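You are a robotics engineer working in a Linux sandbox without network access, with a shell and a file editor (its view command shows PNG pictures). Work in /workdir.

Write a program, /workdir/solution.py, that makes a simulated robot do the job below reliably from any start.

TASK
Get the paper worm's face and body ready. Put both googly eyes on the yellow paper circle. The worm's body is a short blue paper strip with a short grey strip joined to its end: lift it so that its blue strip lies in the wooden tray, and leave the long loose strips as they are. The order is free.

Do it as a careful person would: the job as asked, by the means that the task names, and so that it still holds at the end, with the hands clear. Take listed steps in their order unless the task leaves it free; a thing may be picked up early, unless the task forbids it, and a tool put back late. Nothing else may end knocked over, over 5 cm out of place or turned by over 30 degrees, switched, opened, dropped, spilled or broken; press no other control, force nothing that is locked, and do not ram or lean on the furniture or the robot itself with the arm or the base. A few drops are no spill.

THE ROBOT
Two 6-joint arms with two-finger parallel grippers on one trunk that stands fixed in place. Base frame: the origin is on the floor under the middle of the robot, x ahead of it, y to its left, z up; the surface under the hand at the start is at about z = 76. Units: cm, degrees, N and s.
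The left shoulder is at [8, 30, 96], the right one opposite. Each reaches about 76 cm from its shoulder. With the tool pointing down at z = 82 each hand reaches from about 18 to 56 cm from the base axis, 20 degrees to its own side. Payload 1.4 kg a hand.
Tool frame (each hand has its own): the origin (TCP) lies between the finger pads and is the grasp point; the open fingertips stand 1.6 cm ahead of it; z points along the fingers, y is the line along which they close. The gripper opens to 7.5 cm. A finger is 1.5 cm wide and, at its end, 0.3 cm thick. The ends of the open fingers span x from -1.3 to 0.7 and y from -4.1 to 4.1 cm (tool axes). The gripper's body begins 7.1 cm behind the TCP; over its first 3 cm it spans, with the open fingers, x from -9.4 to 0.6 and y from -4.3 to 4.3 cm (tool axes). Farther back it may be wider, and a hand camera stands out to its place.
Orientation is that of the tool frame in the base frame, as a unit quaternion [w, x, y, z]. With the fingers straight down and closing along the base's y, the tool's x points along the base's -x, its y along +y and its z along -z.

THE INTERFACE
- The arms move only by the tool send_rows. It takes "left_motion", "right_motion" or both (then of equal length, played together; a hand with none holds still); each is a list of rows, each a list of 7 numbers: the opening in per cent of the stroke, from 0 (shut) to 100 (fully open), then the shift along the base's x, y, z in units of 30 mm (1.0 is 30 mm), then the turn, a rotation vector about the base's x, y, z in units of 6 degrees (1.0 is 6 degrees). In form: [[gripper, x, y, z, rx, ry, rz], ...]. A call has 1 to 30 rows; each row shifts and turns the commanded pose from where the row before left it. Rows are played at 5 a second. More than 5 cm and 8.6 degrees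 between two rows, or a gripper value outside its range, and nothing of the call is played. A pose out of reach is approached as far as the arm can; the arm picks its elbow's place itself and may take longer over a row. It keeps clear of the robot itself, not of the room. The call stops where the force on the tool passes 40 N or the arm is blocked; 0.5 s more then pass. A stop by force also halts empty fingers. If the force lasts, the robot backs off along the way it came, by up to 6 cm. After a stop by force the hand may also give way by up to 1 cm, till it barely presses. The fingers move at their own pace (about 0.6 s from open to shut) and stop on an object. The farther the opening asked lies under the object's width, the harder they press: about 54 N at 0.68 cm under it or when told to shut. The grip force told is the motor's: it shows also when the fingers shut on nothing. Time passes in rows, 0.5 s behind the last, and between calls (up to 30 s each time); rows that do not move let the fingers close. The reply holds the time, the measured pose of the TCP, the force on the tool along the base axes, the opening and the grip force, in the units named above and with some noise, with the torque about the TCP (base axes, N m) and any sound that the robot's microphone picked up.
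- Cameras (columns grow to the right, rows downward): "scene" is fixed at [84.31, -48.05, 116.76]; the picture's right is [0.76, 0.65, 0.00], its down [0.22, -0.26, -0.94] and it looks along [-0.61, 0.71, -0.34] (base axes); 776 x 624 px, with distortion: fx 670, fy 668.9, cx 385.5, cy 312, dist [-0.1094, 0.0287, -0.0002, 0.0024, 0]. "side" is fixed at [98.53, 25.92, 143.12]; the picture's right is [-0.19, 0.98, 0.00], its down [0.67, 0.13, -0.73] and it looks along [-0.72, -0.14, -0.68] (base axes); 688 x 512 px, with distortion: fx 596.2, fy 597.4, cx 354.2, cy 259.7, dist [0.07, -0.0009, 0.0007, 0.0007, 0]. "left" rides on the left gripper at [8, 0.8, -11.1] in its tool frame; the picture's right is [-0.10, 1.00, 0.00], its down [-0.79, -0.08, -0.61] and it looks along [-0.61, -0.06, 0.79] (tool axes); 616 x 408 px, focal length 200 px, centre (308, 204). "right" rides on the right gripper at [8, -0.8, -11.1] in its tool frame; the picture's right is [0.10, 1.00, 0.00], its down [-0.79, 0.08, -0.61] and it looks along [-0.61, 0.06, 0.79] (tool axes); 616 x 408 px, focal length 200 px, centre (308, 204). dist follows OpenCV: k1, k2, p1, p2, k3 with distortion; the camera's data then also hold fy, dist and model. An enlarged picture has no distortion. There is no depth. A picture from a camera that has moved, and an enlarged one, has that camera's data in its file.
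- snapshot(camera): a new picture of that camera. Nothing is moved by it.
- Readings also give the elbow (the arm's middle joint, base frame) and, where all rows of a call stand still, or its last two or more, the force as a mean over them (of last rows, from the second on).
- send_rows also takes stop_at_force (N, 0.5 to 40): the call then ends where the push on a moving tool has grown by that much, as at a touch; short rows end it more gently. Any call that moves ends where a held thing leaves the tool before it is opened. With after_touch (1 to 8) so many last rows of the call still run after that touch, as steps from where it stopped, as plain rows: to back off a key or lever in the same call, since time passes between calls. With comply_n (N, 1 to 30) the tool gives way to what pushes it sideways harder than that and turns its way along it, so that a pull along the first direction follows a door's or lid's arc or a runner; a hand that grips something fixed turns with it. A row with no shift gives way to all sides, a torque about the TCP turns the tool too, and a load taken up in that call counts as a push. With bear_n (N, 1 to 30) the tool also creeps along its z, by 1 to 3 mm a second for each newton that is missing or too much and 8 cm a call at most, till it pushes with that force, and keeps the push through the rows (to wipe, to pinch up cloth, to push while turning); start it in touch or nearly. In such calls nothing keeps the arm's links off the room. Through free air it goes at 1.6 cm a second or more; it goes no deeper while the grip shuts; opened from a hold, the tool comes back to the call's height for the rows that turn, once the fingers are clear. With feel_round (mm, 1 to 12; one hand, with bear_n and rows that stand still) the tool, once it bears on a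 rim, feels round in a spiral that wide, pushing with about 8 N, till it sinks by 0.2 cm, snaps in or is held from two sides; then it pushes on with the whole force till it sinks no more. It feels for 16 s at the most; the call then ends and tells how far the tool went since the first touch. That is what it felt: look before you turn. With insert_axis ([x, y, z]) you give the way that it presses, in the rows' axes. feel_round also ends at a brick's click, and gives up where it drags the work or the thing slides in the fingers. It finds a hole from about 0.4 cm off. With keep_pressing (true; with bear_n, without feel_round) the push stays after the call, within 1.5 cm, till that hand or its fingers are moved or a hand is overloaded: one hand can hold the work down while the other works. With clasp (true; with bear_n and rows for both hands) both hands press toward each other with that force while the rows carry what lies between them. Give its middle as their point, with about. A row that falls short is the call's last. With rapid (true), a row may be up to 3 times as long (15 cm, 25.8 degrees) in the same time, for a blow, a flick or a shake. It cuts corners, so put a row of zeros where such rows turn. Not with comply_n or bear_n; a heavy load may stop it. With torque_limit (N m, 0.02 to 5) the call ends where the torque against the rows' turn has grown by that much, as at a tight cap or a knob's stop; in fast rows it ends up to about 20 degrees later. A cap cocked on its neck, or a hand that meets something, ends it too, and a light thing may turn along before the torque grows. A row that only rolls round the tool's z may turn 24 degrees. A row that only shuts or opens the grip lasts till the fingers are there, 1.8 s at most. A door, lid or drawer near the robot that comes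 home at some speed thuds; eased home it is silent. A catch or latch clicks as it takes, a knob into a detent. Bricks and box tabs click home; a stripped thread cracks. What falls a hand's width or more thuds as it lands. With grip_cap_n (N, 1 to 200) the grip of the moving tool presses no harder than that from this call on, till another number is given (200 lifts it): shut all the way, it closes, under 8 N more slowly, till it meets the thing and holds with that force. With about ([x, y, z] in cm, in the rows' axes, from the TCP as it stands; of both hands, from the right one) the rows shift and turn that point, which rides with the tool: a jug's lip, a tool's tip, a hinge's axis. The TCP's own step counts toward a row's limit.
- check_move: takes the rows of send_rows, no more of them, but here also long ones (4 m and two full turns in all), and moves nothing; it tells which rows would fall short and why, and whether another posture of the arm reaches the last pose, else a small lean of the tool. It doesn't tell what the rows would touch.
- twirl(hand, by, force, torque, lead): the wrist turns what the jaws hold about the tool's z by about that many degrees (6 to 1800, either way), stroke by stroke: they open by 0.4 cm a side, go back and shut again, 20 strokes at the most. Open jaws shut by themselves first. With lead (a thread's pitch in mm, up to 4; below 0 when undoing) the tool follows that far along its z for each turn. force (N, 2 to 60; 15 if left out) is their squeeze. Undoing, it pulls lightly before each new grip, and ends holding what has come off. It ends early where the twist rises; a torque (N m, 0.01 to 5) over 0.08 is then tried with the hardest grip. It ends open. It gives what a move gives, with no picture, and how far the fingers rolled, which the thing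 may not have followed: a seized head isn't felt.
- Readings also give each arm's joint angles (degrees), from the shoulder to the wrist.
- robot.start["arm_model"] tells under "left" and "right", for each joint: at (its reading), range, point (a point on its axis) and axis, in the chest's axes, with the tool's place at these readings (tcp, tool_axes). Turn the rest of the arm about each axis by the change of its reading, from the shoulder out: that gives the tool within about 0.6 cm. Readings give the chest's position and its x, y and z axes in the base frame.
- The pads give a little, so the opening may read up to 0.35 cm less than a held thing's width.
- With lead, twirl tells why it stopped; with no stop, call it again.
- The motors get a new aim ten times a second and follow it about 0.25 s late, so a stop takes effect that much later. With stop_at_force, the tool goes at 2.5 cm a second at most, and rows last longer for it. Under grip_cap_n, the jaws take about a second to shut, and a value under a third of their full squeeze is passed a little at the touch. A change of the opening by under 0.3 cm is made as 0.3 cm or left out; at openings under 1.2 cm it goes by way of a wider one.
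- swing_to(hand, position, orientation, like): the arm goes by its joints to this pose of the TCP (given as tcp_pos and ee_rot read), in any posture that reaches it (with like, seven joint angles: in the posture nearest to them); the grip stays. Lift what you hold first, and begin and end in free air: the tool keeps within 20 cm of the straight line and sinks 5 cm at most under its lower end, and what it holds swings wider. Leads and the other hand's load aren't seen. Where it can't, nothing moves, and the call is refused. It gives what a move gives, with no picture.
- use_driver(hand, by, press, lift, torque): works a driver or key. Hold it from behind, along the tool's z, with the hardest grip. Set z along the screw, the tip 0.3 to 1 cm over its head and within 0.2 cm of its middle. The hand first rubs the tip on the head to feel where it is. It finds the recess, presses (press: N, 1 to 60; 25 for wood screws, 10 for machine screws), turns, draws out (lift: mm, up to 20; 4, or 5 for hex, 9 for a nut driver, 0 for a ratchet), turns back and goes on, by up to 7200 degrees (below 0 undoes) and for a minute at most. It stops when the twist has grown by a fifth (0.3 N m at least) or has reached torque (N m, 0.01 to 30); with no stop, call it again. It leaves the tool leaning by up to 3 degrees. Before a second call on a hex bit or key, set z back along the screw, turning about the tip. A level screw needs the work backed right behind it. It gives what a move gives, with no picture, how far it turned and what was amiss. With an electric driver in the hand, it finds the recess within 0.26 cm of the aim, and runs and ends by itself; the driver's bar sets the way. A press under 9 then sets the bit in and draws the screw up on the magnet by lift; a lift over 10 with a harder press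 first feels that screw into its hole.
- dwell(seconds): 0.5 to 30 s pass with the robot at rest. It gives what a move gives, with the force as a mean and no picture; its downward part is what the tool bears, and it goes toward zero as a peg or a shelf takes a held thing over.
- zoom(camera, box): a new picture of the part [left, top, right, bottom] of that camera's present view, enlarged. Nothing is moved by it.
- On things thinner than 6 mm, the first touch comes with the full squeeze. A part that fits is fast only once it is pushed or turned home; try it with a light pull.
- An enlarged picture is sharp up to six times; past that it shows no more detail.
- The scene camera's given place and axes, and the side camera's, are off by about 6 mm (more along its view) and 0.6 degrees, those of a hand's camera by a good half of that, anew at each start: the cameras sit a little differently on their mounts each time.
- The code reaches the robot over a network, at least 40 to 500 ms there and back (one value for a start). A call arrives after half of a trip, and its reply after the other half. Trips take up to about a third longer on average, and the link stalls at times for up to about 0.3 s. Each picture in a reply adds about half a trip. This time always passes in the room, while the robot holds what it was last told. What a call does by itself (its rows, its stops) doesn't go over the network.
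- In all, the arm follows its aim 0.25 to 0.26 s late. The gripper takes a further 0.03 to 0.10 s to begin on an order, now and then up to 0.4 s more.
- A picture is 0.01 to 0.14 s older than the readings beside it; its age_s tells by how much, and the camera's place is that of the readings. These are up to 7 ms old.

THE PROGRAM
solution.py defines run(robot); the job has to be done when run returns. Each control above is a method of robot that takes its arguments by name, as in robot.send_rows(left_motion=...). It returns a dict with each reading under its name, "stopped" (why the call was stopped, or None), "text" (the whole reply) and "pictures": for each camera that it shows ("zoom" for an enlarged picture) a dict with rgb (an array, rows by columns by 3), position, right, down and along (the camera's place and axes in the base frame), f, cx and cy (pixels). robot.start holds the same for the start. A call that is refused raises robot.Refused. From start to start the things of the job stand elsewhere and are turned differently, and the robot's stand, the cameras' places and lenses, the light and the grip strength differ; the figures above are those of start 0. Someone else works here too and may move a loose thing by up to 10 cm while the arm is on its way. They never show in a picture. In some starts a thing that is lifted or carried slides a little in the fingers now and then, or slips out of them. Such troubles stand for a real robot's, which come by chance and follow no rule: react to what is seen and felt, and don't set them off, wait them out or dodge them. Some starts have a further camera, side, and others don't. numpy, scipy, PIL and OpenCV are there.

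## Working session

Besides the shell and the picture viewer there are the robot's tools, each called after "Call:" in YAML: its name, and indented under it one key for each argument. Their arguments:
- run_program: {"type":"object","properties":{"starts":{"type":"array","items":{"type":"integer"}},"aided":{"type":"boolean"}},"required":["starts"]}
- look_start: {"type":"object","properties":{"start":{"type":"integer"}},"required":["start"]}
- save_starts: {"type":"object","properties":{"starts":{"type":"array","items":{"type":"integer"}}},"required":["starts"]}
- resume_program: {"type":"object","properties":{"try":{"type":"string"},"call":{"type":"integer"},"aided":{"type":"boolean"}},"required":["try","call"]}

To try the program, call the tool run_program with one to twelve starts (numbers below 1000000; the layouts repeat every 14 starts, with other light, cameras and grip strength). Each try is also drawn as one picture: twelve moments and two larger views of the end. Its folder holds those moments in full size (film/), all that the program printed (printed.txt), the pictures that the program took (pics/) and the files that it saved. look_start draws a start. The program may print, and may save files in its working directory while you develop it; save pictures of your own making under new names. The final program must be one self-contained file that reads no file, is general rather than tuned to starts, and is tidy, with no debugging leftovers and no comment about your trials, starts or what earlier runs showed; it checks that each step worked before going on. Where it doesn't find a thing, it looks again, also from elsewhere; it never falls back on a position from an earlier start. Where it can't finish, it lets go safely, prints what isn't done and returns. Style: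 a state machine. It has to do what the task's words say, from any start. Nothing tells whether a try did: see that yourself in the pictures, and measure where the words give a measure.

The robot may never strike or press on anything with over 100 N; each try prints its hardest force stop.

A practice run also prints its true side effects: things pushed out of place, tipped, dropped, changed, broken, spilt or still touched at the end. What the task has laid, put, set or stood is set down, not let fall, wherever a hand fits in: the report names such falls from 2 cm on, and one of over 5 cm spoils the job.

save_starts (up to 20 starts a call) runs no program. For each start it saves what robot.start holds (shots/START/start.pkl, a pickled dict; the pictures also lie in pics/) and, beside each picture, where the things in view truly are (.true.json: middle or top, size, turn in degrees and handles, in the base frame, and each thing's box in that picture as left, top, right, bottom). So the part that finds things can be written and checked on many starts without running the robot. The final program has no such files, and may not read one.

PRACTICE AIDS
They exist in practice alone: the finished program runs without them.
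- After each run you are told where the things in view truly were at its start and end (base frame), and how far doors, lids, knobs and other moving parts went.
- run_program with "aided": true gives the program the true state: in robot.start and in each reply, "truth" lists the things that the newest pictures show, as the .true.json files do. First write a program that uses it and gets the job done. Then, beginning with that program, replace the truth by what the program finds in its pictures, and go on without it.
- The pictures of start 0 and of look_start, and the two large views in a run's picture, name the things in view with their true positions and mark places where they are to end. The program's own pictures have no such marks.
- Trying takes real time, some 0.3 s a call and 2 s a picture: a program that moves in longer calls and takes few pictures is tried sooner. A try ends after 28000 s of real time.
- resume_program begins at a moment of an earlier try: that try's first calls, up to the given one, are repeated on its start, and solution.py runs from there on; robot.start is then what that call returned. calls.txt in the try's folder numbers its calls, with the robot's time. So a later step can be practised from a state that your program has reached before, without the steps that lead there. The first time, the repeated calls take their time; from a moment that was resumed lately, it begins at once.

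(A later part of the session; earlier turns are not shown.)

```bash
    """A hand pose from which its camera sees as many of the points as it can past the fingers."""
    options = []
    for rank, axes in enumerate(orientations):
        camera_turn = axes @ arm.camera_axes
        for distance in np.arange(16.0, 42.0, 3.0):
            camera = points.mean(axis=0) - distance * camera_turn @ [0.0, -0.44, 0.9]
            position = camera - axes @ arm.camera_position
            local = (points - camera) @ camera_turn
            column, row = local[:, :2].T / np.maximum(local[:, 2], 0.1)
            seen = (abs(column) < 1.4) & (row > -0.95) \
                & (row < -0.18 + 0.9 * np.maximum(abs(column) - 0.3, 0))
            if position[2] >= TRAVEL_Z - 1:
                options.append((12 * (1 - seen.mean()) + rank / 12 + distance / 15, position, axes))
    return cheapest(options, lambda *pose: clearance(*pose, arm.opening) > 1 and arm.reaches(*pose),
                    "no place to look from is within reach")


def overhead_orientations(arm, spot, change=0):
    """Orientations to look down from, the most upright first; `change` swings them round."""
    radial = heading_of(spot[:2] - arm.base) + (0, 25, -25)[change % 3]
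    return [hand_axes(radial + turn, lean) for lean in (-10, 0, 12, 24, 34)
            for turn in (0, -35, 35, -70, 70)]


class Pinch:
    """A way to take the blue strip by its faces, one finger slid under its arched edge."""

    ALONG = 3.3
    START, END, HELD = 2.6, 0.4, 1.2

    def __init__(self, arm, side, skew):
        self.arm, self.side = arm, side
        self.turn = -side * (90 - skew)

    def pose(self, body, outside, height=TABLE_Z, lean=50, pitch=0.0):
        """The open lower fingertip at this height, so far outside the strip's middle line."""
        pitched = turn_matrix(at_height(np.radians(pitch) * direction(body[2] - 90), 0.0))
        axes = pitched @ hand_axes(body[2] + self.turn, lean, self.side * 90)
        along = self.ALONG - outside / np.tan(np.radians(abs(self.turn)))
        tip = at_height(to_table([along, self.side * outside], body), height)
        return tip - axes @ [0.0, self.side * (STRIP_OPENING / 2 + 0.3), FINGER_REACH], axes

    def lifted(self, body):
        return self.pose(body, self.END, TRAY_RIM_Z + 1.3, 45, 3.0)

    def carried(self, goal):
        return self.pose(goal, self.HELD, TRAY_RIM_Z + 1.9, 40, 6.0)

    def laid(self, goal, tray):
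        for height in TRAY_FLOOR_Z + np.arange(0.5, 2.5, 0.1):
            pose = self.pose(goal, self.HELD, height, 40, 12.0)
            if clearance(*pose, STRIP_OPENING, tray) > 0.15:
                break
        return pose

    def plan_lay(self, body, tray):
        """The diagonal of the tray to lay the strip on, such that the grey strip trails behind."""
        tail = to_table([STRIP_HALF[0] + 2.5, 15.0], body)
        options = []
        for slant in (-27, 27, 153, 207):
            goal = np.array([*tray[:2], tray[2] + slant])
            trailing = heading_of(tail - to_table([STRIP_HALF[0] - 1.5, 0.0], goal))
            options.append((abs(wrap(goal[2] + GREY_ANGLE - trailing)), goal))

        def is_feasible(goal):
            return all(self.arm.reaches(*pose) and clearance(*pose, STRIP_OPENING) > 0
                       for pose in (self.carried(goal), self.laid(goal, tray)))

        return cheapest(options, is_feasible, "the tray can't be reached with the body")[0]


def plan_pinch(arms, body, tray):
    def is_feasible(pinch):
        poses = [pinch.pose(body, Pinch.START), pinch.pose(body, Pinch.END - 0.6), pinch.lifted(body)]
        if not all(clearance(*pose, STRIP_OPENING, tray) > 0.4 and pinch.arm.reaches(*pose)
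                   for pose in poses):
            return False
        try:
            pinch.plan_lay(body, tray)
        except Setback:
            return False
        return True

    options = [(3 * rank + 3 * (side < 0) + abs(skew - 28) / 15, Pinch(arm, side, skew))
               for (rank, arm), side, skew in itertools.product(
                   enumerate(arms), (1, -1), (0, 15, 30, 40, 50, 60))]
    return cheapest(options, is_feasible, "the body can't be reached")[0]


def upright_pose(spot, height, heading, lean):
    """Both fingertips on a surface, one on each side of a spot."""
    axes = hand_axes(heading, lean)
    return at_height(spot, height) - axes @ [0.012 * lean, 0.0, FINGER_REACH], axes


def twist_cost(arm, spot, heading):
    return abs(wrap(heading - heading_of(spot[:2] - arm.base))) / 45


def reaches_from_above(arm, position, axes):
    return arm.reaches(position, axes) and arm.reaches(at_height(position, TRAVEL_Z), axes)


def plan_press(arms, strip, goal, tray):
    """An arm, an opening, and poses that press on the strip where it lies and where it is to go."""
    grips = [(turn, opening) for turn in (90, -90) for opening in (4.5, 3.0)]
    grips += [(turn, 1.3) for turn in range(-180, 180, 30)]
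    options = []
    for along, (turn, opening), lean in itertools.product(np.arange(-7.5, 6, 1.5), grips, (0, 15)):
        spots = np.array([to_table([along, 0.0], pose) for pose in (strip.pose, goal)])
        heights = surface_height(spots, tray)
        if abs(along) + opening / 2 > STRIP_HALF[0] - 0.8 or heights.min() < surface_height(goal, tray):
            continue
        poses = [upright_pose(spot, heights[0], pose[2] + turn, lean)
                 for spot, pose in zip(spots, (strip.pose, goal))]
        gap = min(clearance(*pose, opening, tray) for pose in poses)
        if gap > 0.25 and heights[0] == heights[1]:
            cost = abs(along + 1.5) / 4 - opening / 2 + lean / 15 - 3 * min(gap, 1.0)
            options += [(cost + 3 * rank + twist_cost(arm, spots[0], strip.pose[2] + turn) / 3,
                         arm, opening, poses) for rank, arm in enumerate(arms)]
    return cheapest(options, lambda arm, _, poses: all(reaches_from_above(arm, *p) for p in poses),
                    "there is no room to press on the body")


def plan_upright(arm, spot, lean, opening, tray, eyes):
    """The heading in which the fingers best fit round a spot, and what it costs."""
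    options = []
    for heading in range(-180, 180, 10):
        pose = upright_pose(spot, surface_height(spot, tray), heading, lean)
        gap = clearance(*pose, opening, tray, eyes)
        cost = twist_cost(arm, spot, heading) + 8 * max(0.9 - gap, 0.0)
        if gap > 0.0:
            options.append((cost, cost, pose))
    return cheapest(options, lambda _, pose: reaches_from_above(arm, *pose), "no room for the fingers")


def spot_for_eye(arm, circle, others):
    """The first eye goes to the circle's near side, the second opposite the first."""
    for other in others:
        offset = np.linalg.norm(circle - other)
        if offset < CIRCLE_RADIUS:
            return circle + np.clip(2.2 - offset, 0.8, 1.75) * direction(heading_of(circle - other))
    return circle - 1.1 * direction(heading_of(circle - arm.base))


def plan_eye(arms, eye, others, circle, tray):
    """The arm, lean and opening with which an eye is best taken to the circle."""
    options = []
    for (rank, arm), lean, opening in itertools.product(
            enumerate(arms), (0, 10, 20, 30), (EYE_OPENING, 2.4)):
        handicap = 4 * rank + lean / 10 + 2 * (EYE_OPENING - opening)
        if options and handicap > min(option[0] for option in options):
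            continue
        try:
            cost, pose = plan_upright(arm, eye, lean, opening, tray, others)
            cost += plan_upright(arm, spot_for_eye(arm, circle, others), lean, 2.4, tray, others)[0]
        except Setback:
            continue
        options.append((cost + handicap, arm, lean, opening, pose))
    return cheapest(options, lambda *_: True, "an eye can't be reached")
EOF
cat > src/g_job.py <<'EOF'


# ---------------------------------------------------------------- the job

class Job:
    """The state machine: each state is a method that returns the next state."""

    MOST_TRIES = {"body": 14, "eyes": 22}
    SEARCH_SPOTS = [(36, 8), (36, 30), (54, 14), (36, -14), (54, 34), (54, -8), (66, 14), (26, 14)]

    def __init__(self, robot):
        self.robot = robot
        self.scene = Scene(robot)
        self.arms = list(self.scene.arms.values())
        self.arm = self.arms[0]
        self.parked = set()
        self.task = "body"
        self.done = set()
        self.tries = collections.Counter()
        self.pinch = self.eye = self.eye_lean = None

    def run(self):
        state = self.begin
        while state is not None:
            try:
                state = state()
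            except (Setback, self.robot.Refused) as setback:
                print(f"Setback in {state.__name__}: {setback}")
                state = {self.recover: self.choose, self.finish: None}.get(state, self.recover)
        for task, words in (("body", "the body's blue strip is not seen to lie in the tray"),
                            ("eyes", "the eyes are not both seen to lie on the circle")):
            if task not in self.done:
                print(f"Not done: {words}.")

    # ---- steps that several states share

    def park(self, arm):
        if arm.side not in self.parked:
            arm.travel(np.array([27.0, 1.25 * arm.base[1], TABLE_Z + 23]), hand_axes())
            self.parked.add(arm.side)

    def use(self, arm):
        for other in self.arms:
            if other is not arm:
                self.park(other)
        self.arm = arm
        self.parked.discard(arm.side)

    def look(self):
        return self.scene.look(self.arm.side)

    def look_at(self, points, orientations=()):
        """Takes a picture of these points, with whichever hand can get there."""
        for arm in self.arms:
            try:
                pose = viewpoint(arm, points, [*orientations, *overhead_orientations(
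                    arm, points.mean(axis=0), self.tries[self.task, "missed"])])
            except Setback:
                continue
            self.use(arm)
            arm.opening = EYE_OPENING
            arm.travel(*pose)
            return self.look()
        raise Setback("no place to look from is within reach")

    def look_at_tray(self):
        return self.look_at(at_height(tray_corners(self.scene.tray, -1.0), TRAY_RIM_Z))

    def fixed_views(self):
        return (self.scene.look(camera) for camera in self.scene.fixed_cameras)

    def confirm(self, name, view):
        """Whether the tray or circle is seen now, in this view or else by a fixed camera."""
        return any(name in each.confirmed for each in itertools.chain([view], self.fixed_views()))

    def note(self, view):
        """Notes the loose things in a view, and names all that it shows."""
        if self.scene.tray is None:
            return view.confirmed
        seen = self.scene.note_eyes(view)
        found = {"body"} if self.scene.note_body(view) else set()
        return view.confirmed | found | ({"eyes"} if seen and len(self.scene.eyes) == 2 else set())

    def search(self, *names):
        """Looks over the table, from one place after another, till these things have been seen."""
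        self.tries[self.task, "missed"] += 1
        missing = set(names)
        squares = (ring(np.array(spot, float), 11.0) for spot in self.SEARCH_SPOTS)
        for view in itertools.chain(self.fixed_views(), map(self.look_at, squares)):
            missing -= self.note(view)
            if not missing:
                return
        self.tries[self.task] += 4
        raise Setback(f"not found: {', '.join(sorted(missing))}")

    # ---- states

    def begin(self):
        pictures = self.robot.start["pictures"]
        views = [self.scene.take_in(camera, pictures[camera])
                 for camera in self.scene.fixed_cameras + ["right", "left"]]
        for view in views:
            self.note(view)
        self.use(self.arms[0])
        return self.choose

    def choose(self):
        """Stays with the task in hand till it is seen to be done or its tries are used up."""
        for task in (self.task, "body", "eyes"):
            if task not in self.done and self.tries[task] < self.MOST_TRIES[task]:
                self.task = task
                self.tries[task] += 1
                return self.inspect_body if task == "body" else self.inspect_face
        return self.finish

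    def inspect_body(self):
        scene = self.scene
        if scene.tray is None:
            self.search("tray")
        view = self.look_at_tray()
        if "tray" not in view.confirmed:
            self.search("tray")
            return self.choose
        if scene.body is None:
            self.search("body")
        if not scene.note_body(view):
            if scene.body.on_table:
                return self.pinch_body
            if not scene.note_body(self.look_at(scene.body.surroundings(2.5))):
                self.search("body")
                return self.choose
        overhang = beyond_tray(scene.body.edge, scene.tray) + TRAY_WALL
        if overhang.max() < (0.2 if self.tries["slides"] < 2 else TRAY_WALL):
            self.done.add("body")
            return self.choose
        return self.slide_body if np.mean(overhang < 0) > 0.3 else self.pinch_body

    def pinch_body(self):
        """Slides one finger under the blue strip's arch, pinches it and lifts it."""
        scene = self.scene
        self.done.clear()
        pinch = plan_pinch(self.arms, scene.body.pose, scene.tray)
        view = self.look_at(scene.body.surroundings(1.0), [pinch.axes(scene.body.pose)])
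        body = scene.note_body(view) or scene.body.followed(view)
        if body is None:
            self.search("body")
            return self.choose
        pinch = self.pinch = plan_pinch(self.arms, body.pose, scene.tray)
        arm = pinch.arm
        self.use(arm)
        arm.opening = STRIP_OPENING
        position, axes = pinch.pose(body.pose, Pinch.START)
        arm.travel(position + 3 * UP, axes)
        now = body.followed(self.look())
        if now is None or np.linalg.norm(now.pose[:2] - body.pose[:2]) > 1.2:
            raise Setback("the body is not where it was")
        if abs(arm.touch_down(position, axes)) > 0.9:
            raise Setback("the finger didn't come down on the table")
        arm.learn_height(position[2])
        scene.body = body = body.followed(self.look()) or body
        position, axes = pinch.pose(body.pose, Pinch.END)
        arm.move(position + 0.05 * UP, axes, pace=0.5, press=0.0)
        arm.set_opening(0.0, grip_cap_n=GRIP_FORCE)
        arm.move(*pinch.lifted(body.pose), pace=1.0)
        if arm.width < PAPER_WIDTH:
            raise Setback("the fingers hold no paper")
        return self.lay_body

    def lay_body(self):
        """Carries the body low over the rim and sets it down from corner to corner."""
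        scene, arm, pinch = self.scene, self.arm, self.pinch
        for _ in range(3):
            tray = scene.tray
            goal = pinch.plan_lay(scene.body.pose, tray)
            arm.move(*pinch.carried(goal), pace=1.5)
            self.confirm("tray", self.look())
            if np.abs(tray_corners(scene.tray) - tray_corners(tray)).max() < 0.8:
                break
        goal[:2] = scene.tray[:2]
        if arm.width < PAPER_WIDTH:
            raise Setback("the body has slipped out")
        arm.settle(*pinch.laid(goal, scene.tray), within=0.2, pace=0.6)
        scene.body = Strip.resting(goal, scene.tray)
        self.tries["slides"] = 0
        self.release(STRIP_OPENING)
        return self.choose

    def slide_body(self):
        """Presses on a strip that lies partly on the rim and draws it to the tray's middle."""
        scene = self.scene
        self.done.clear()
        self.tries["slides"] += 1
        body, tray = scene.body, scene.tray
        slant = wrap(body.pose[2] - tray[2], 180)
        goal = np.array([*tray[:2], body.pose[2] - slant + np.copysign(
            np.clip(abs(slant), 18, 27), slant)])
        try:
            arm, opening, (start, end) = plan_press(self.arms, body, goal, tray)
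        except Setback:
            return self.pinch_body
        self.use(arm)
        arm.opening = opening
        arm.travel(start[0] + 3 * UP, start[1])
        if arm.touch_down(*start) > 0.9:
            raise Setback("the fingers didn't come down on the tray's floor")
        arm.drag(*end)
        scene.body = Strip.resting(goal, tray)
        arm.rise(arm.pose()[0][2] + 1.5, pace=0.5)
        return self.choose

    def inspect_face(self):
        scene = self.scene
        missing = [name for name in ("tray", "circle") if name not in scene.estimate]
        if missing or len(scene.eyes) < 2:
            self.search(*missing, "eyes")
        view = self.look_at(np.vstack([ring(scene.circle, CIRCLE_RADIUS + 1)]
                                      + [ring(eye, 1.5) for eye in scene.eyes]))
        seen = scene.note_eyes(view)
        if "circle" not in view.confirmed:
            self.search("circle")
            return self.choose
        offsets = [np.linalg.norm(eye - scene.circle) for eye in scene.eyes]
        on_circle = [offset < CIRCLE_RADIUS - EYE_RADIUS - 0.05 for offset in offsets]
        if on_circle == [True, True] and len(seen) == 2:
            self.done.add("eyes")
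            return self.choose
        if all(on_circle):
            self.search("eyes")
            return self.choose
        if not self.confirm("tray", view):
            self.look_at_tray()
        in_the_way = [offset < 0.45 or (offset < CIRCLE_RADIUS + 1 and not placed)
                      for offset, placed in zip(offsets, on_circle)]
        self.eye = scene.eyes[max(range(len(offsets)),
                                  key=lambda i: (in_the_way[i], not on_circle[i], -offsets[i]))]
        return self.grasp_eye

    def other_eyes(self):
        return [eye for eye in self.scene.eyes if np.linalg.norm(eye - self.eye) > 1.0]

    def aim_at_eye(self):
        """Looks again, and gives how far the eye lies from where it was thought to be."""
        seen = self.scene.note_eyes(self.look())
        eye = min(seen, key=lambda place: np.linalg.norm(place - self.eye), default=None)
        if eye is None or np.linalg.norm(eye - self.eye) > 1.2:
            raise Setback("the eye is not where it was")
        shift, self.eye = at_height(eye - self.eye, 0.0), eye
        return shift

    def grasp_eye(self):
        """Sets the fingertips on the table on both sides of the eye, and lifts it a little."""
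        scene = self.scene
        self.done.clear()
        arm, self.eye_lean, opening, (position, axes) = plan_eye(
            self.arms, self.eye, self.other_eyes(), scene.circle, scene.tray)
        self.use(arm)
        arm.opening = opening
        arm.travel(position + 4 * UP, axes)
        position = position + self.aim_at_eye()
        for _ in range(3):
            height = arm.touch_down(position, axes)
            if abs(height) > 0.9:
                raise Setback("the fingers didn't come down beside the eye")
            arm.learn_height(position[2])
            position = position + self.aim_at_eye()
            across, along, _ = np.abs((arm.pose()[0] - position) @ axes)
            if across < 0.22 and along < min(0.5, opening / 2 - EYE_RADIUS - 0.15):
                break
            arm.move(arm.pose()[0] + 0.8 * UP, axes, pace=0.6)
        else:
            raise Setback("the fingers don't come to stand round the eye")
        scene.eyes = self.other_eyes()
        arm.set_opening(0.0, grip_cap_n=GRIP_FORCE)
        arm.move(position + 1.4 * UP, axes, pace=0.6)
        self.check_eye_held()
        return self.place_eye

    def check_eye_held(self):
        if not EYE_RADIUS < self.arm.width < 2.5 * EYE_RADIUS:
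            raise Setback("the fingers hold no eye")

    def place_eye(self):
        """Carries the eye just above the table and sets it down on the circle."""
        scene, arm = self.scene, self.arm
        for _ in range(4):
            circle = scene.circle
            spot = spot_for_eye(arm, circle, scene.eyes)
            position, axes = plan_upright(arm, spot, self.eye_lean, 2.4, scene.tray, scene.eyes)[1]
            self.carry(position + 1.4 * UP, axes)
            self.check_eye_held()
            view = self.look()
            if "circle" in view.confirmed or not view.sample(view.yellow, ring(circle, 2.0)).any():
                if not self.confirm("circle", view):
                    raise Setback("the circle is not where it was")
            shift = at_height(scene.circle - circle, 0.0)
            if np.linalg.norm(shift) < 0.4:
                break
        arm.touch_down(position + shift, axes)
        self.check_eye_held()
        scene.eyes = scene.eyes + [spot]
        self.release(2.4)
        return self.choose

    def carry(self, position, axes):
        """Goes straight to a pose, or over the rim if the tray is in the way."""
        arm, tray = self.arm, self.scene.tray
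        start, start_axes = arm.pose()
        turn = turn_between(start_axes, axes)
        if min(clearance(start + share * (position - start), turn_matrix(share * turn) @ start_axes,
                         2.0, tray) for share in np.linspace(0.1, 0.9, 9)) < 0.5:
            height = TRAY_RIM_Z + FINGER_REACH + 1.0
            arm.rise(height, pace=1.0)
            arm.move(at_height(position, height), axes, pace=1.5)
        arm.move(position, axes, pace=1.5)

    def release(self, opening):
        """Opens the fingers and draws them back along themselves."""
        arm = self.arm
        arm.set_opening(opening)
        position, axes = arm.pose()
        arm.move(position - 2.5 * axes[:, 2], axes, pace=0.6)

    def recover(self):
        """Sets down whatever is held, and takes the hand up to look again."""
        arm, tray = self.arm, self.scene.tray
        if arm.opening == 0.0:
            position, axes = arm.pose()
            if arm.width >= PAPER_WIDTH:
                tip = position + FINGER_REACH * axes[:, 2]
                room = tip[2] - surface_height(tip, tray) - (1.4 if self.task == "body" else 0.15)
                drop = 0.0
                while drop < room and clearance(position - drop * UP, axes, 2.4, tray) > 0.3:
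                    drop += 0.1
                arm.settle(position - drop * UP, axes, within=0.2, pace=0.6)
            self.release(2.4)
        arm.rise(TRAVEL_Z, pace=1.5)
        if self.task == "body":
            for view in self.fixed_views():
                self.note(view)
        return self.choose

    def finish(self):
        for arm in self.arms:
            arm.opening = max(arm.opening, EYE_OPENING)
            self.park(arm)


def run(robot):
    Job(robot).run()
EOF
python3 - <<'EOF'
s=open('/workdir/src/a_head.py').read()
s=s.replace("GRIP_FORCE = 10.0\n","GRIP_FORCE = 10.0\nPAPER_WIDTH = 0.07\nGREY_ANGLE = 75.0\n")
open('/workdir/src/a_head.py','w').write(s)
s=open('/workdir/src/f_plan.py').read()
s=s.replace('''    def pose(self, body, outside''','''    def axes(self, body, lean=50):
        return hand_axes(body[2] + self.turn, lean, self.side * 90)

    def pose(self, body, outside''').replace("axes = pitched @ hand_axes(body[2] + self.turn, lean, self.side * 90)","axes = pitched @ self.axes(body, lean)")
open('/workdir/src/f_plan.py','w').write(s)
EOF
cat > dev2.py <<'EOF'


# ================= development wrapper
import time as _time, pickle as _pickle
np.set_printoptions(precision=2,suppress=True,linewidth=200)
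class Spy:
    def __init__(s,r): s.r=r;s.start=r.start;s.Refused=r.Refused;s.last=r.start;s.truth=r.start.get('truth',[]);s.n=0;s.log=[]
    def __getattr__(s,n):
        def f(**k):
            s.last=getattr(s.r,n)(**k);s.n+=1
            if n in('snapshot','zoom'): s.truth=s.last.get('truth',[])
            s.log.append((n,k,{a:b for a,b in s.last.items() if a!='pictures'}))
            return s.last
        return f
def tr(robot,name): return [t for t in robot.truth if t['name']==name and 'centre' in t]
def zoomat(robot,cam,P,w):
    v=View(robot.start['pictures'][cam]);u=v.project(P);W,H=v.size
    w=w*v.f/np.linalg.norm(np.array(P)-v.position)
    b=[int(np.clip(u[0]-w,0,W-10)),int(np.clip(u[1]-w*.75,0,H-10)),int(np.clip(u[0]+w,10,W)),int(np.clip(u[1]+w*.75,10,H))]
    return robot.zoom(camera=cam,box=b)
def wrapm(cls,name,after):
    f=getattr(cls,name)
    def g(self,*a,**k):
        r=f(self,*a,**k);after(self,r,*a,**k);return r
    g.__name__=name;setattr(cls,name,g)
def run(robot):
    robot=Spy(robot)
    def T(): return '%3d %5.1f'%(robot.n,robot.last['t'])
    def looked(S,v,camera):
        o=f'{T()}   look {camera} {sorted(v.confirmed)}'
        t=tr(robot,'wooden tray');b=tr(robot,'folded paper strip');c=tr(robot,'paper circle')
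        if t and b and job.task=='body':
            TP=np.array([*t[0]['centre'][:2],t[0]['yaw']]);b=min(b,key=lambda x:np.linalg.norm(np.array(x['centre'][:2])-TP[:2]));k=np.array(b['own_corners'])
            o+=f" strip {np.c_[to_local(k,TP),k[:,2]].round(1).tolist()} z{b['centre'][2]} {b['lies_open']}"
        if c and job.task=='eyes':
            o+=f" eyes {[(np.array(e['centre'])-c[0]['centre']).round(1).tolist() for e in tr(robot,'googly eye')]} C err {S.circle-c[0]['centre'][:2]}"
        print(o)
    wrapm(Scene,'look',looked)
    wrapm(Scene,'note_eyes',lambda S,r,v:job.task=='eyes' and print('            eyes seen',[e-S.circle for e in r]))
    wrapm(Scene,'note_body',lambda S,r,v:r and print('            body seen',r.pose,'in tray',to_local(r.pose,S.tray),round(wrap(r.pose[2]-S.tray[2])),'joint z %.1f'%r.heights[-1],'over %.2f'%(beyond_tray(r.edge,S.tray).max()+.5)))
    wrapm(Strip,'followed',lambda b,r,v:print('            followed',r and (to_local(r.pose,b.pose),round(r.pose[2]-b.pose[2],1))))
    wrapm(Arm,'touch_down',lambda a,r,p,A:print(T(),'  touch',a.side,'dz %.2f'%r,'xy',(a.pose()[0]-p)[:2],'at',p))
    wrapm(Arm,'set_opening',lambda a,r,o,**k:print(T(),'  opening',o,'->',a.width,robot.last[a.side+'_grasp_force']))
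    wrapm(Pinch,'plan_lay',lambda p,r,b,t:print('            lay',p.arm.side,p.side,p.turn,'goal',r,'slant',round(wrap(r[2]-t[2],180))))
    for n in 'inspect_body pinch_body lay_body slide_body inspect_face grasp_eye place_eye recover finish search'.split():
        def mk(f,n):
            def g(self,*a): print(T(),n.upper(),*a);return f(self,*a)
            g.__name__=n;return g
        setattr(Job,n,mk(getattr(Job,n),n))
    job=Job(robot)
    try:
        if 'HOOK' in globals(): HOOK(robot,job)
        job.run()
        if 'side' in robot.start['pictures']: zoomat(robot,'side',at_height((job.scene.tray[:2]+job.scene.circle)/2,76),24)
    finally:
        _pickle.dump({'log':robot.log,'start':{k:v for k,v in robot.start.items() if k!='pictures'}},open('log.pkl','wb'))
        print('cpu %.0f'%_time.process_time(),'done',job.done,dict(job.tries));print(' '*1500+'.')
EOF
cat > tp.py <<'EOF'
import sys,pickle,time,glob
exec(''.join(open(f).read() for f in sorted(glob.glob('src/[a-g]_*.py'))))
np.set_printoptions(precision=1,suppress=True,linewidth=200)
class R: pass
for s in range(14):
    r=R();r.start=pickle.load(open(f'shots/{s}/start.pkl','rb'));J=Job(r);S=J.scene;J.use=lambda a:0;J.begin()
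    p=S.body.pose;t0=time.time();o=[]
    try:
        pinch=plan_pinch(J.arms,p,S.tray);a=pinch.arm;goal=pinch.plan_lay(p,S.tray)
        o+=[a.side,pinch.side,pinch.turn,round(wrap(goal[2])),'slant',round(wrap(goal[2]-S.tray[2],180)),'%.1fs'%(time.time()-t0)];t0=time.time()
        for i in(0,1):
            arm,lean,op,(P,A)=plan_eye(J.arms,S.eyes[i],[S.eyes[1-i]],S.circle,S.tray);o+=['|',arm.side,lean,op,round(heading_of(-A[:,0])),'%.1f'%clearance(P,A,op,S.tray),'%.1fs'%(time.time()-t0)];t0=time.time()
        arm,op,ps=plan_press(J.arms,Strip.resting(goal+[1,1,5],S.tray),goal,S.tray);o+=['|',arm.side,op,'%.1fs'%(time.time()-t0)]
    except Setback as e: o.append(e)
    print(s,*o)
EOF
python3 tp.py; cat src/*.py dev2.py > solution.py
```

```text
0 left 1 -60 -66 slant 27 0.0s | left 10 3.4 -40 4.4 0.1s | left 10 3.4 -50 5.6 0.1s | left 4.5 0.2s
1 left 1 -60 -30 slant -27 0.0s | left 0 3.4 -60 2.9 0.0s | left 0 3.4 -50 1.7 0.0s | left 4.5 0.2s
2 left 1 -60 -61 slant 27 0.0s | left 0 3.4 -40 1.4 0.0s | left 0 3.4 -50 2.4 0.0s | left 1.3 0.2s
3 left 1 -60 -60 slant 27 0.0s | left 0 3.4 -40 1.3 0.0s | left 0 3.4 -50 2.3 0.0s | left 4.5 0.2s
4 left 1 -40 -12 slant -27 0.0s | left 10 3.4 -40 6.4 0.1s | left 10 3.4 -60 0.9 0.1s | left 4.5 0.2s
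5 left 1 -60 -37 slant -27 0.0s | left 0 3.4 -40 1.3 0.0s | left 0 3.4 -50 2.3 0.0s | left 4.5 0.2s
6 left 1 -40 -25 slant -27 0.0s | left 20 3.4 -50 8.2 0.8s | left 20 3.4 -40 5.5 0.5s | left 4.5 0.2s
7 left 1 -40 40 slant -27 0.0s | left 20 3.4 -50 3.5 0.7s | left 20 3.4 -50 7.7 0.9s | left 4.5 0.2s
8 left 1 -60 -18 slant -27 0.0s | left 0 3.4 -40 6.6 0.0s | left 0 3.4 -30 5.9 0.0s | left 4.5 0.2s
9 left 1 -60 -57 slant 27 0.0s | left 0 2.4 -80 0.6 0.4s | left 0 3.4 -80 1.4 0.0s | left 4.5 0.2s
10 left 1 -60 -58 slant 27 0.0s | left 0 3.4 -40 1.4 0.0s | left 0 3.4 -50 2.3 0.0s | left 4.5 0.2s
11 left 1 -40 -52 slant 27 0.0s | left 10 3.4 -50 0.9 0.1s | left 10 3.4 -40 5.8 0.1s | left 4.5 0.2s
12 left 1 -60 -56 slant 27 0.0s | left 0 3.4 -60 3.1 0.0s | left 0 3.4 -50 1.9 0.0s | left 4.5 0.2s
13 left 1 -60 -70 slant -27 0.0s | left 0 3.4 -60 2.9 0.1s | left 0 3.4 -60 2.9 0.1s | left 4.5 0.2s
```

Call:
run_program:
  starts: [1,9,7]
  aided: true

```text
start 1: the program crashed; ended at 8 s after 3 calls; force stops 0; side effects: none; picture: runs/011_start1/film.png
truly, at the start (base frame, cm): googly eye middle [29.0, 2.0, 76.2], turned -90.0 degrees; paper circle middle [38.0, -2.0, 76.0], its own corners [[36.1, -0.1, 76.0], [36.1, -3.9, 76.0], [39.9, -3.9, 76.0], [39.9, -0.1, 76.0]], 100% lying open; googly eye middle [29.0, -6.0, 76.2], turned -90.0 degrees; folded paper strip middle [59.4, 11.8, 76.4], its own corners [[48.7, 9.1, 76.0], [63.9, 11.1, 76.2], [67.1, 14.5, 76.3], [48.6, 11.8, 76.1]], 94% lying open; wooden tray top [37.1, 18.4, 76.5], turned -3.0 degrees; wooden tray middle [37.1, 18.4, 77.2], turned -3.0 degrees; glue cap middle [59.0, -22.0, 83.4], turned -90.0 degrees; glue stick middle [59.0, -22.0, 80.3], turned -90.0 degrees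; glue stick knob middle [59.0, -22.0, 76.6], turned to -0.0 degrees (shut 0.0, open 360.0); paper strip middle [63.7, -4.6, 76.1], its own corners [[73.0, 7.2, 76.1], [52.8, -14.6, 76.1], [54.6, -16.4, 76.1], [74.8, 5.5, 76.1]], 100% lying open; pen cap middle [49.7, 45.5, 76.6], turned -171.0 degrees; paper strip middle [63.8, 25.9, 76.1], its own corners [[78.7, 24.6, 76.2], [49.4, 29.6, 76.2], [48.9, 26.9, 76.1], [78.2, 22.1, 76.1]], 100% lying open; paper strip middle [64.1, 26.8, 76.1], its own corners [[79.0, 27.8, 76.3], [49.3, 28.1, 76.1], [49.3, 25.5, 76.1], [79.0, 25.6, 76.2]], 100% lying open; folded paper strip middle [66.0, 18.8, 76.5], its own corners [[65.7, 27.1, 76.3], [63.8, 10.9, 76.2], [66.8, 14.5, 76.3], [69.1, 29.4, 76.1]], 94% lying open
truly, at the end (base frame, cm): googly eye middle [29.0, 2.0, 76.2], turned -90.0 degrees; paper circle middle [38.0, -2.0, 76.0], its own corners [[36.1, -0.1, 76.0], [36.1, -3.9, 76.0], [39.9, -3.9, 76.0], [39.9, -0.1, 76.0]], 100% lying open; googly eye middle [29.0, -6.0, 76.2], turned -90.0 degrees; folded paper strip middle [59.4, 11.8, 76.4], its own corners [[48.7, 9.1, 76.0], [63.9, 11.1, 76.2], [67.1, 14.5, 76.3], [48.6, 11.8, 76.1]], 94% lying open; wooden tray top [37.1, 18.4, 76.5], turned -3.0 degrees; wooden tray middle [37.1, 18.4, 77.2], turned -3.0 degrees; paper slip middle [51.5, -42.0, 76.0], its own corners [[47.4, -37.0, 76.0], [48.2, -47.5, 76.0], [55.5, -47.0, 76.0], [54.8, -36.5, 76.0]], 100% lying open; folded paper strip middle [66.0, 18.8, 76.5], its own corners [[65.7, 27.1, 76.3], [63.8, 10.9, 76.2], [66.8, 14.5, 76.3], [69.1, 29.4, 76.1]], 94% lying open; paper strip middle [63.8, 25.9, 76.1], its own corners [[78.7, 24.6, 76.2], [49.4, 29.6, 76.2], [48.9, 26.9, 76.1], [78.2, 22.1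, 76.1]], 100% lying open; paper strip middle [64.1, 26.8, 76.1], its own corners [[79.0, 27.8, 76.3], [49.3, 28.1, 76.1], [49.3, 25.5, 76.1], [79.0, 25.6, 76.2]], 100% lying open; paper strip middle [63.7, -4.6, 76.1], its own corners [[73.0, 7.2, 76.1], [52.8, -14.6, 76.1], [54.6, -16.4, 76.1], [74.8, 5.5, 76.1]], 100% lying open; paper strip middle [64.2, 29.6, 76.0], its own corners [[79.1, 30.7, 76.1], [49.3, 30.9, 76.1], [49.3, 28.3, 76.1], [79.0, 28.1, 76.1]], 100% lying open; glue cap middle [59.0, -22.0, 83.4], turned -90.0 degrees; paper strip middle [64.2, 32.2, 76.1], its own corners [[79.0, 33.1, 76.1], [49.3, 33.5, 76.2], [49.3, 31.0, 76.2], [79.1, 30.9, 76.1]], 100% lying open; paper strip middle [63.6, 33.2, 76.1], its own corners [[78.0, 36.2, 76.1], [48.7, 32.5, 76.1], [49.2, 29.9, 76.3], [78.6, 33.6, 76.0]], 100% lying open; paper strip middle [68.8, 23.2, 76.1], its own corners [[83.3, 20.2, 76.1], [55.1, 29.1, 76.4], [54.3, 26.2, 76.3], [82.5, 17.4, 76.1]], 100% lying open
truly, parts that move: glue stick knob turns from 0 (shut) to 360 (open) degrees: -0 at the start, -0 to -0 on the way, -0 at the end
                                                                                                                                                                                                                                                                                                                                                                                                                                                                                                                                                                                                                                                                                                                                                                                                                                                                                                                                                                                                                                                                             .
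Traceback (most recent call last):
  File "solution.py", line 1445, in run
    job.run()
    ~~~~~~~^^
  File "solution.py", line 1069, in run
    state = state()
  File "solution.py", line 1439, in g
    def g(self,*a): print(T(),n.upper(),*a);return f(self,*a)
                                                   ~^^^^^^^^^
  File "solution.py", line 1163, in inspect_body
    view = self.look_at_tray()
  File "solution.py", line 1110, in look_at_tray
    return self.look_at(at_height(tray_corners(self.scene.tray, -1.0), TRAY_RIM_Z))
           ~~~~~~~~~~~~^^^^^^^^^^^^^^^^^^^^^^^^^^^^^^^^^^^^^^^^^^^^^^^^^^^^^^^^^^^^
  File "solution.py", line 1106, in look_at
    return self.look()
           ~~~~~~~~~^^
  File "solution.py", line 1093, in look
    return self.scene.look(self.arm.side)
           ~~~~~~~~~~~~~~~^^^^^^^^^^^^^^^
  File "solution.py", line 1416, in g
    r=f(self,*a,**k);after(self,r,*a,**k);return r
                     ~~~~~^^^^^^^^^^^^^^^
  File "solution.py", line 1422, in looked
    o=f'{T()}   look {camera} {sorted(v.confirmed)}'
         ~^^
  File "solution.py", line 1420, in T
    def T(): return '%3d %5.1f'%(robot.n,robot.last['t'])
                                         ~~~~~~~~~~^^^^^
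KeyError: 't'

start 9: the program crashed; ended at 7 s after 3 calls; force stops 0; side effects: none; picture: runs/011_start9/film.png
truly, at the start (base frame, cm): googly eye middle [24.0, 17.0, 76.2], turned -90.0 degrees; paper circle middle [33.0, 13.0, 76.0], its own corners [[31.1, 14.9, 76.0], [31.1, 11.1, 76.0], [34.9, 11.1, 76.0], [34.9, 14.9, 76.0]], 100% lying open; googly eye middle [24.0, 9.0, 76.2], turned -90.0 degrees; folded paper strip middle [54.4, 26.8, 76.4], its own corners [[43.7, 24.1, 76.0], [58.9, 26.1, 76.2], [62.1, 29.5, 76.3], [43.6, 26.8, 76.1]], 94% lying open; wooden tray top [32.9, 28.4, 76.5], turned -84.0 degrees; wooden tray middle [32.9, 28.4, 77.2], turned -84.0 degrees; glue cap middle [54.0, -7.0, 83.4], turned -90.0 degrees; glue stick middle [54.0, -7.0, 80.3], turned -90.0 degrees; glue stick knob middle [54.0, -7.0, 76.6], turned to -0.0 degrees (shut 0.0, open 360.0); paper strip middle [58.7, 10.4, 76.1], its own corners [[68.0, 22.2, 76.1], [47.8, 0.4, 76.1], [49.6, -1.4, 76.1], [69.8, 20.5, 76.1]], 100% lying open; paper slip middle [46.5, -27.0, 76.0], its own corners [[42.4, -22.0, 76.0], [43.2, -32.5, 76.0], [50.6, -32.0, 76.0], [49.8, -21.5, 76.0]], 100% lying open; paper strip middle [63.6, 8.4, 76.1], its own corners [[71.6, 21.1, 76.3], [53.6, -2.6, 76.2], [55.6, -4.2, 76.1], [73.7, 19.4, 76.0]], 100% lying open; pen cap middle [44.7, 60.5, 76.6], turned -171.0 degrees; jar cap middle [66.3, 6.4, 79.4], turned -90.0 degrees; jar cap middle [67.1, 3.4, 79.4], turned -90.0 degrees; paper strip middle [58.8, 40.9, 76.1], its own corners [[73.7, 39.6, 76.2], [44.4, 44.6, 76.2], [44.0, 41.9, 76.1], [73.2, 37.1, 76.1]], 100% lying open
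truly, at the end (base frame, cm): googly eye middle [24.0, 17.0, 76.2], turned -90.0 degrees; paper circle middle [33.0, 13.0, 76.0], its own corners [[31.1, 14.9, 76.0], [31.1, 11.1, 76.0], [34.9, 11.1, 76.0], [34.9, 14.9, 76.0]], 100% lying open; googly eye middle [24.0, 9.0, 76.2], turned -90.0 degrees; folded paper strip middle [54.4, 26.8, 76.4], its own corners [[43.7, 24.1, 76.0], [58.9, 26.1, 76.2], [62.1, 29.5, 76.3], [43.6, 26.8, 76.1]], 94% lying open; wooden tray top [32.9, 28.4, 76.5], turned -84.0 degrees; wooden tray middle [32.9, 28.4, 77.2], turned -84.0 degrees; wooden disc middle [48.0, -38.0, 76.3], turned -90.0 degrees; paper slip middle [46.5, -27.0, 76.0], its own corners [[42.4, -22.0, 76.0], [43.2, -32.5, 76.0], [50.6, -32.0, 76.0], [49.8, -21.5, 76.0]], 100% lying open; wooden disc middle [56.5, -39.5, 76.3], turned -50.0 degrees; mixing dish middle [60.0, -27.0, 77.1], turned -90.0 degrees; folded paper strip middle [61.0, 33.8, 76.5], its own corners [[60.7, 42.1, 76.3], [58.8, 25.9, 76.2], [61.8, 29.5, 76.3], [64.1, 44.4, 76.1]], 94% lying open; paper strip middle [58.8, 40.9, 76.1], its own corners [[73.7, 39.6, 76.2], [44.4, 44.6, 76.2], [44.0, 41.9, 76.1], [73.2, 37.1, 76.1]], 100% lying open; paper strip middle [59.1, 41.8, 76.1], its own corners [[74.0, 42.8, 76.3], [44.3, 43.1, 76.1], [44.3, 40.5, 76.1], [74.0, 40.6, 76.2]], 100% lying open; glue cap middle [54.0, -7.0, 83.4], turned -90.0 degrees; paper strip middle [59.2, 44.6, 76.0], its own corners [[74.1, 45.7, 76.1], [44.3, 45.9, 76.1], [44.3, 43.3, 76.1], [74.0, 43.1, 76.1]], 100% lying open; pen cap middle [44.7, 60.5, 76.6], turned -171.0 degrees
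truly, parts that move: glue stick knob turns from 0 (shut) to 360 (open) degrees: -0 at the start, -0 to -0 on the way, -0 at the end
                                                                                                                                                                                                                                                                                                                                                                                                                                                                                                                                                                                                                                                                                                                                                                                                                                                                                                                                                                                                                                                                             .
Traceback (most recent call last):
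  File "solution.py", line 1445, in run
    job.run()
    ~~~~~~~^^
  File "solution.py", line 1069, in run
    state = state()
  File "solution.py", line 1439, in g
    def g(self,*a): print(T(),n.upper(),*a);return f(self,*a)
                                                   ~^^^^^^^^^
  File "solution.py", line 1163, in inspect_body
    view = self.look_at_tray()
  File "solution.py", line 1110, in look_at_tray
    return self.look_at(at_height(tray_corners(self.scene.tray, -1.0), TRAY_RIM_Z))
           ~~~~~~~~~~~~^^^^^^^^^^^^^^^^^^^^^^^^^^^^^^^^^^^^^^^^^^^^^^^^^^^^^^^^^^^^
  File "solution.py", line 1106, in look_at
    return self.look()
           ~~~~~~~~~^^
  File "solution.py", line 1093, in look
    return self.scene.look(self.arm.side)
           ~~~~~~~~~~~~~~~^^^^^^^^^^^^^^^
  File "solution.py", line 1416, in g
    r=f(self,*a,**k);after(self,r,*a,**k);return r
                     ~~~~~^^^^^^^^^^^^^^^
  File "solution.py", line 1422, in looked
    o=f'{T()}   look {camera} {sorted(v.confirmed)}'
         ~^^
  File "solution.py", line 1420, in T
    def T(): return '%3d %5.1f'%(robot.n,robot.last['t'])
                                         ~~~~~~~~~~^^^^^
KeyError: 't'

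start 7: the program crashed; ended at 6 s after 3 calls; force stops 0; side effects: none; picture: runs/011_start7/film.png
truly, at the start (base frame, cm): googly eye middle [39.0, -3.0, 76.2], turned -90.0 degrees; paper circle middle [48.0, -7.0, 76.0], its own corners [[46.1, -5.1, 76.0], [46.1, -8.9, 76.0], [49.9, -8.9, 76.0], [49.9, -5.1, 76.0]], 100% lying open; googly eye middle [39.0, -11.0, 76.2], turned -90.0 degrees; folded paper strip middle [69.4, 6.8, 76.4], its own corners [[58.7, 4.1, 76.0], [73.9, 6.1, 76.2], [77.1, 9.4, 76.3], [58.6, 6.8, 76.1]], 94% lying open; wooden tray top [46.0, 14.5, 76.5], turned 67.0 degrees; wooden tray middle [46.0, 14.5, 77.2], turned 67.0 degrees; glue cap middle [69.0, -27.0, 83.4], turned -90.0 degrees; glue stick middle [69.0, -27.0, 80.3], turned -90.0 degrees; glue stick knob middle [69.0, -27.0, 76.6], turned to -0.0 degrees (shut 0.0, open 360.0); paper slip middle [61.5, -47.0, 76.0], its own corners [[57.4, -42.0, 76.0], [58.2, -52.5, 76.0], [65.5, -52.0, 76.0], [64.8, -41.5, 76.0]], 100% lying open; paper strip middle [73.7, -9.6, 76.1], its own corners [[83.0, 2.2, 76.1], [62.8, -19.6, 76.1], [64.6, -21.4, 76.1], [84.8, 0.5, 76.1]], 100% lying open
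truly, at the end (base frame, cm): googly eye middle [39.0, -3.0, 76.2], turned -90.0 degrees; paper circle middle [48.0, -7.0, 76.0], its own corners [[46.1, -5.1, 76.0], [46.1, -8.9, 76.0], [49.9, -8.9, 76.0], [49.9, -5.1, 76.0]], 100% lying open; googly eye middle [39.0, -11.0, 76.2], turned -90.0 degrees; folded paper strip middle [69.4, 6.8, 76.4], its own corners [[58.7, 4.1, 76.0], [73.9, 6.1, 76.2], [77.1, 9.4, 76.3], [58.6, 6.8, 76.1]], 94% lying open; wooden tray top [46.0, 14.5, 76.5], turned 67.0 degrees; wooden tray middle [46.0, 14.5, 77.2], turned 67.0 degrees; pen cap middle [59.7, 40.5, 76.6], turned -171.0 degrees; paper strip middle [73.8, 20.9, 76.1], its own corners [[88.7, 19.6, 76.2], [59.4, 24.6, 76.2], [58.9, 21.9, 76.1], [88.2, 17.1, 76.1]], 100% lying open; paper strip middle [74.1, 21.8, 76.1], its own corners [[89.0, 22.8, 76.3], [59.3, 23.1, 76.1], [59.3, 20.5, 76.1], [89.0, 20.6, 76.2]], 100% lying open; folded paper strip middle [76.0, 13.8, 76.5], its own corners [[75.7, 22.1, 76.3], [73.8, 5.9, 76.2], [76.8, 9.5, 76.3], [79.1, 24.4, 76.1]], 94% lying open; paper strip middle [74.2, 24.6, 76.0], its own corners [[89.1, 25.7, 76.1], [59.3, 25.9, 76.1], [59.3, 23.3, 76.1], [89.0, 23.1, 76.1]], 100% lying open; paper strip middle [74.2, 27.2, 76.1], its own corners [[89.0, 28.1, 76.1], [59.3, 28.5, 76.2], [59.3, 26.0, 76.2], [89.1, 25.9, 76.1]], 100% lying open; paper strip middle [73.6, 28.2, 76.1], its own corners [[88.0, 31.2, 76.1], [58.7, 27.5, 76.1], [59.2, 24.9, 76.3], [88.6, 28.6, 76.0]], 100% lying open; paper strip middle [73.6, 30.0, 76.1], its own corners [[87.4, 34.8, 76.1], [59.0, 27.7, 76.1], [59.7, 25.2, 76.0], [88.1, 32.2, 76.1]], 100% lying open; felt pen middle [58.8, 45.9, 76.6], turned -171.0 degrees; paper strip middle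 [78.8, 18.2, 76.1], its own corners [[93.3, 15.2, 76.1], [65.1, 24.1, 76.4], [64.3, 21.2, 76.3], [92.5, 12.4, 76.1]], 100% lying open
truly, parts that move: glue stick knob turns from 0 (shut) to 360 (open) degrees: -0 at the start, -0 to -0 on the way, -0 at the end
                                                                                                                                                                                                                                                                                                                                                                                                                                                                                                                                                                                                                                                                                                                                                                                                                                                                                                                                                                                                                                                                             .
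Traceback (most recent call last):
  File "solution.py", line 1445, in run
    job.run()
    ~~~~~~~^^
  File "solution.py", line 1069, in run
    state = state()
  File "solution.py", line 1439, in g
    def g(self,*a): print(T(),n.upper(),*a);return f(self,*a)
                                                   ~^^^^^^^^^
  File "solution.py", line 1163, in inspect_body
    view = self.look_at_tray()
  File "solution.py", line 1110, in look_at_tray
    return self.look_at(at_height(tray_corners(self.scene.tray, -1.0), TRAY_RIM_Z))
           ~~~~~~~~~~~~^^^^^^^^^^^^^^^^^^^^^^^^^^^^^^^^^^^^^^^^^^^^^^^^^^^^^^^^^^^^
  File "solution.py", line 1106, in look_at
    return self.look()
           ~~~~~~~~~^^
  File "solution.py", line 1093, in look
    return self.scene.look(self.arm.side)
           ~~~~~~~~~~~~~~~^^^^^^^^^^^^^^^
  File "solution.py", line 1416, in g
    r=f(self,*a,**k);after(self,r,*a,**k);return r
                     ~~~~~^^^^^^^^^^^^^^^
  File "solution.py", line 1422, in looked
    o=f'{T()}   look {camera} {sorted(v.confirmed)}'
         ~^^
  File "solution.py", line 1420, in T
    def T(): return '%3d %5.1f'%(robot.n,robot.last['t'])
                                         ~~~~~~~~~~^^^^^
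KeyError: 't'
```

```bash
cd /workdir; for d in runs/011*; do echo == $d; cut -c1-200 $d/printed.txt | grep -v '^ *\.*$'; done
```

```text
== runs/011_start1
            body seen [57.68 12.02  7.96] in tray [21.42 -5.44] 11 joint z 76.5 over 20.78
            body seen [58.04 12.37  7.95] in tray [21.75 -5.07] 11 joint z 76.5 over 21.58
            body seen [57.49 11.7   8.56] in tray [21.25 -5.77] 12 joint z 76.5 over 20.65
  1   4.3 INSPECT_BODY
cpu 1 done set() {'body': 1}
Traceback (most recent call last):
  File "solution.py", line 1445, in run
    job.run()
    ~~~~~~~^^
  File "solution.py", line 1069, in run
    state = state()
  File "solution.py", line 1439, in g
    def g(self,*a): print(T(),n.upper(),*a);return f(self,*a)
                                                   ~^^^^^^^^^
  File "solution.py", line 1163, in inspect_body
    view = self.look_at_tray()
  File "solution.py", line 1110, in look_at_tray
    return self.look_at(at_height(tray_corners(self.scene.tray, -1.0), TRAY_RIM_Z))
           ~~~~~~~~~~~~^^^^^^^^^^^^^^^^^^^^^^^^^^^^^^^^^^^^^^^^^^^^^^^^^^^^^^^^^^^^
  File "solution.py", line 1106, in look_at
    return self.look()
           ~~~~~~~~~^^
  File "solution.py", line 1093, in look
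    return self.scene.look(self.arm.side)
           ~~~~~~~~~~~~~~~^^^^^^^^^^^^^^^
  File "solution.py", line 1416, in g
    r=f(self,*a,**k);after(self,r,*a,**k);return r
                     ~~~~~^^^^^^^^^^^^^^^
  File "solution.py", line 1422, in looked
    o=f'{T()}   look {camera} {sorted(v.confirmed)}'
         ~^^
  File "solution.py", line 1420, in T
    def T(): return '%3d %5.1f'%(robot.n,robot.last['t'])
                                         ~~~~~~~~~~^^^^^
KeyError: 't'
== runs/011_start7
            body seen [67.67  5.33  8.89] in tray [  0.78 -23.43] -58 joint z 76.5 over 24.97
            body seen [68.09  5.56  7.7 ] in tray [  1.15 -23.73] -59 joint z 76.5 over 25.86
            body seen [67.84  5.44  7.95] in tray [  0.95 -23.55] -59 joint z 76.5 over 25.09
  1   3.3 INSPECT_BODY
cpu 1 done set() {'body': 1}
Traceback (most recent call last):
  File "solution.py", line 1445, in run
    job.run()
    ~~~~~~~^^
  File "solution.py", line 1069, in run
    state = state()
  File "solution.py", line 1439, in g
    def g(self,*a): print(T(),n.upper(),*a);return f(self,*a)
                                                   ~^^^^^^^^^
  File "solution.py", line 1163, in inspect_body
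    view = self.look_at_tray()
  File "solution.py", line 1110, in look_at_tray
    return self.look_at(at_height(tray_corners(self.scene.tray, -1.0), TRAY_RIM_Z))
           ~~~~~~~~~~~~^^^^^^^^^^^^^^^^^^^^^^^^^^^^^^^^^^^^^^^^^^^^^^^^^^^^^^^^^^^^
  File "solution.py", line 1106, in look_at
    return self.look()
           ~~~~~~~~~^^
  File "solution.py", line 1093, in look
    return self.scene.look(self.arm.side)
           ~~~~~~~~~~~~~~~^^^^^^^^^^^^^^^
  File "solution.py", line 1416, in g
    r=f(self,*a,**k);after(self,r,*a,**k);return r
                     ~~~~~^^^^^^^^^^^^^^^
  File "solution.py", line 1422, in looked
    o=f'{T()}   look {camera} {sorted(v.confirmed)}'
         ~^^
  File "solution.py", line 1420, in T
    def T(): return '%3d %5.1f'%(robot.n,robot.last['t'])
                                         ~~~~~~~~~~^^^^^
KeyError: 't'
== runs/011_start9
            body seen [52.35 26.35  8.41] in tray [ -4.25 -19.03] -88 joint z 76.5 over 22.05
            body seen [53.46 26.36  7.73] in tray [ -4.35 -20.14] -88 joint z 76.5 over 23.01
  1   4.9 INSPECT_BODY
cpu 1 done set() {'body': 1}
Traceback (most recent call last):
  File "solution.py", line 1445, in run
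    job.run()
    ~~~~~~~^^
  File "solution.py", line 1069, in run
    state = state()
  File "solution.py", line 1439, in g
    def g(self,*a): print(T(),n.upper(),*a);return f(self,*a)
                                                   ~^^^^^^^^^
  File "solution.py", line 1163, in inspect_body
    view = self.look_at_tray()
  File "solution.py", line 1110, in look_at_tray
    return self.look_at(at_height(tray_corners(self.scene.tray, -1.0), TRAY_RIM_Z))
           ~~~~~~~~~~~~^^^^^^^^^^^^^^^^^^^^^^^^^^^^^^^^^^^^^^^^^^^^^^^^^^^^^^^^^^^^
  File "solution.py", line 1106, in look_at
    return self.look()
           ~~~~~~~~~^^
  File "solution.py", line 1093, in look
    return self.scene.look(self.arm.side)
           ~~~~~~~~~~~~~~~^^^^^^^^^^^^^^^
  File "solution.py", line 1416, in g
    r=f(self,*a,**k);after(self,r,*a,**k);return r
                     ~~~~~^^^^^^^^^^^^^^^
  File "solution.py", line 1422, in looked
    o=f'{T()}   look {camera} {sorted(v.confirmed)}'
         ~^^
  File "solution.py", line 1420, in T
    def T(): return '%3d %5.1f'%(robot.n,robot.last['t'])
                                         ~~~~~~~~~~^^^^^
KeyError: 't'
```

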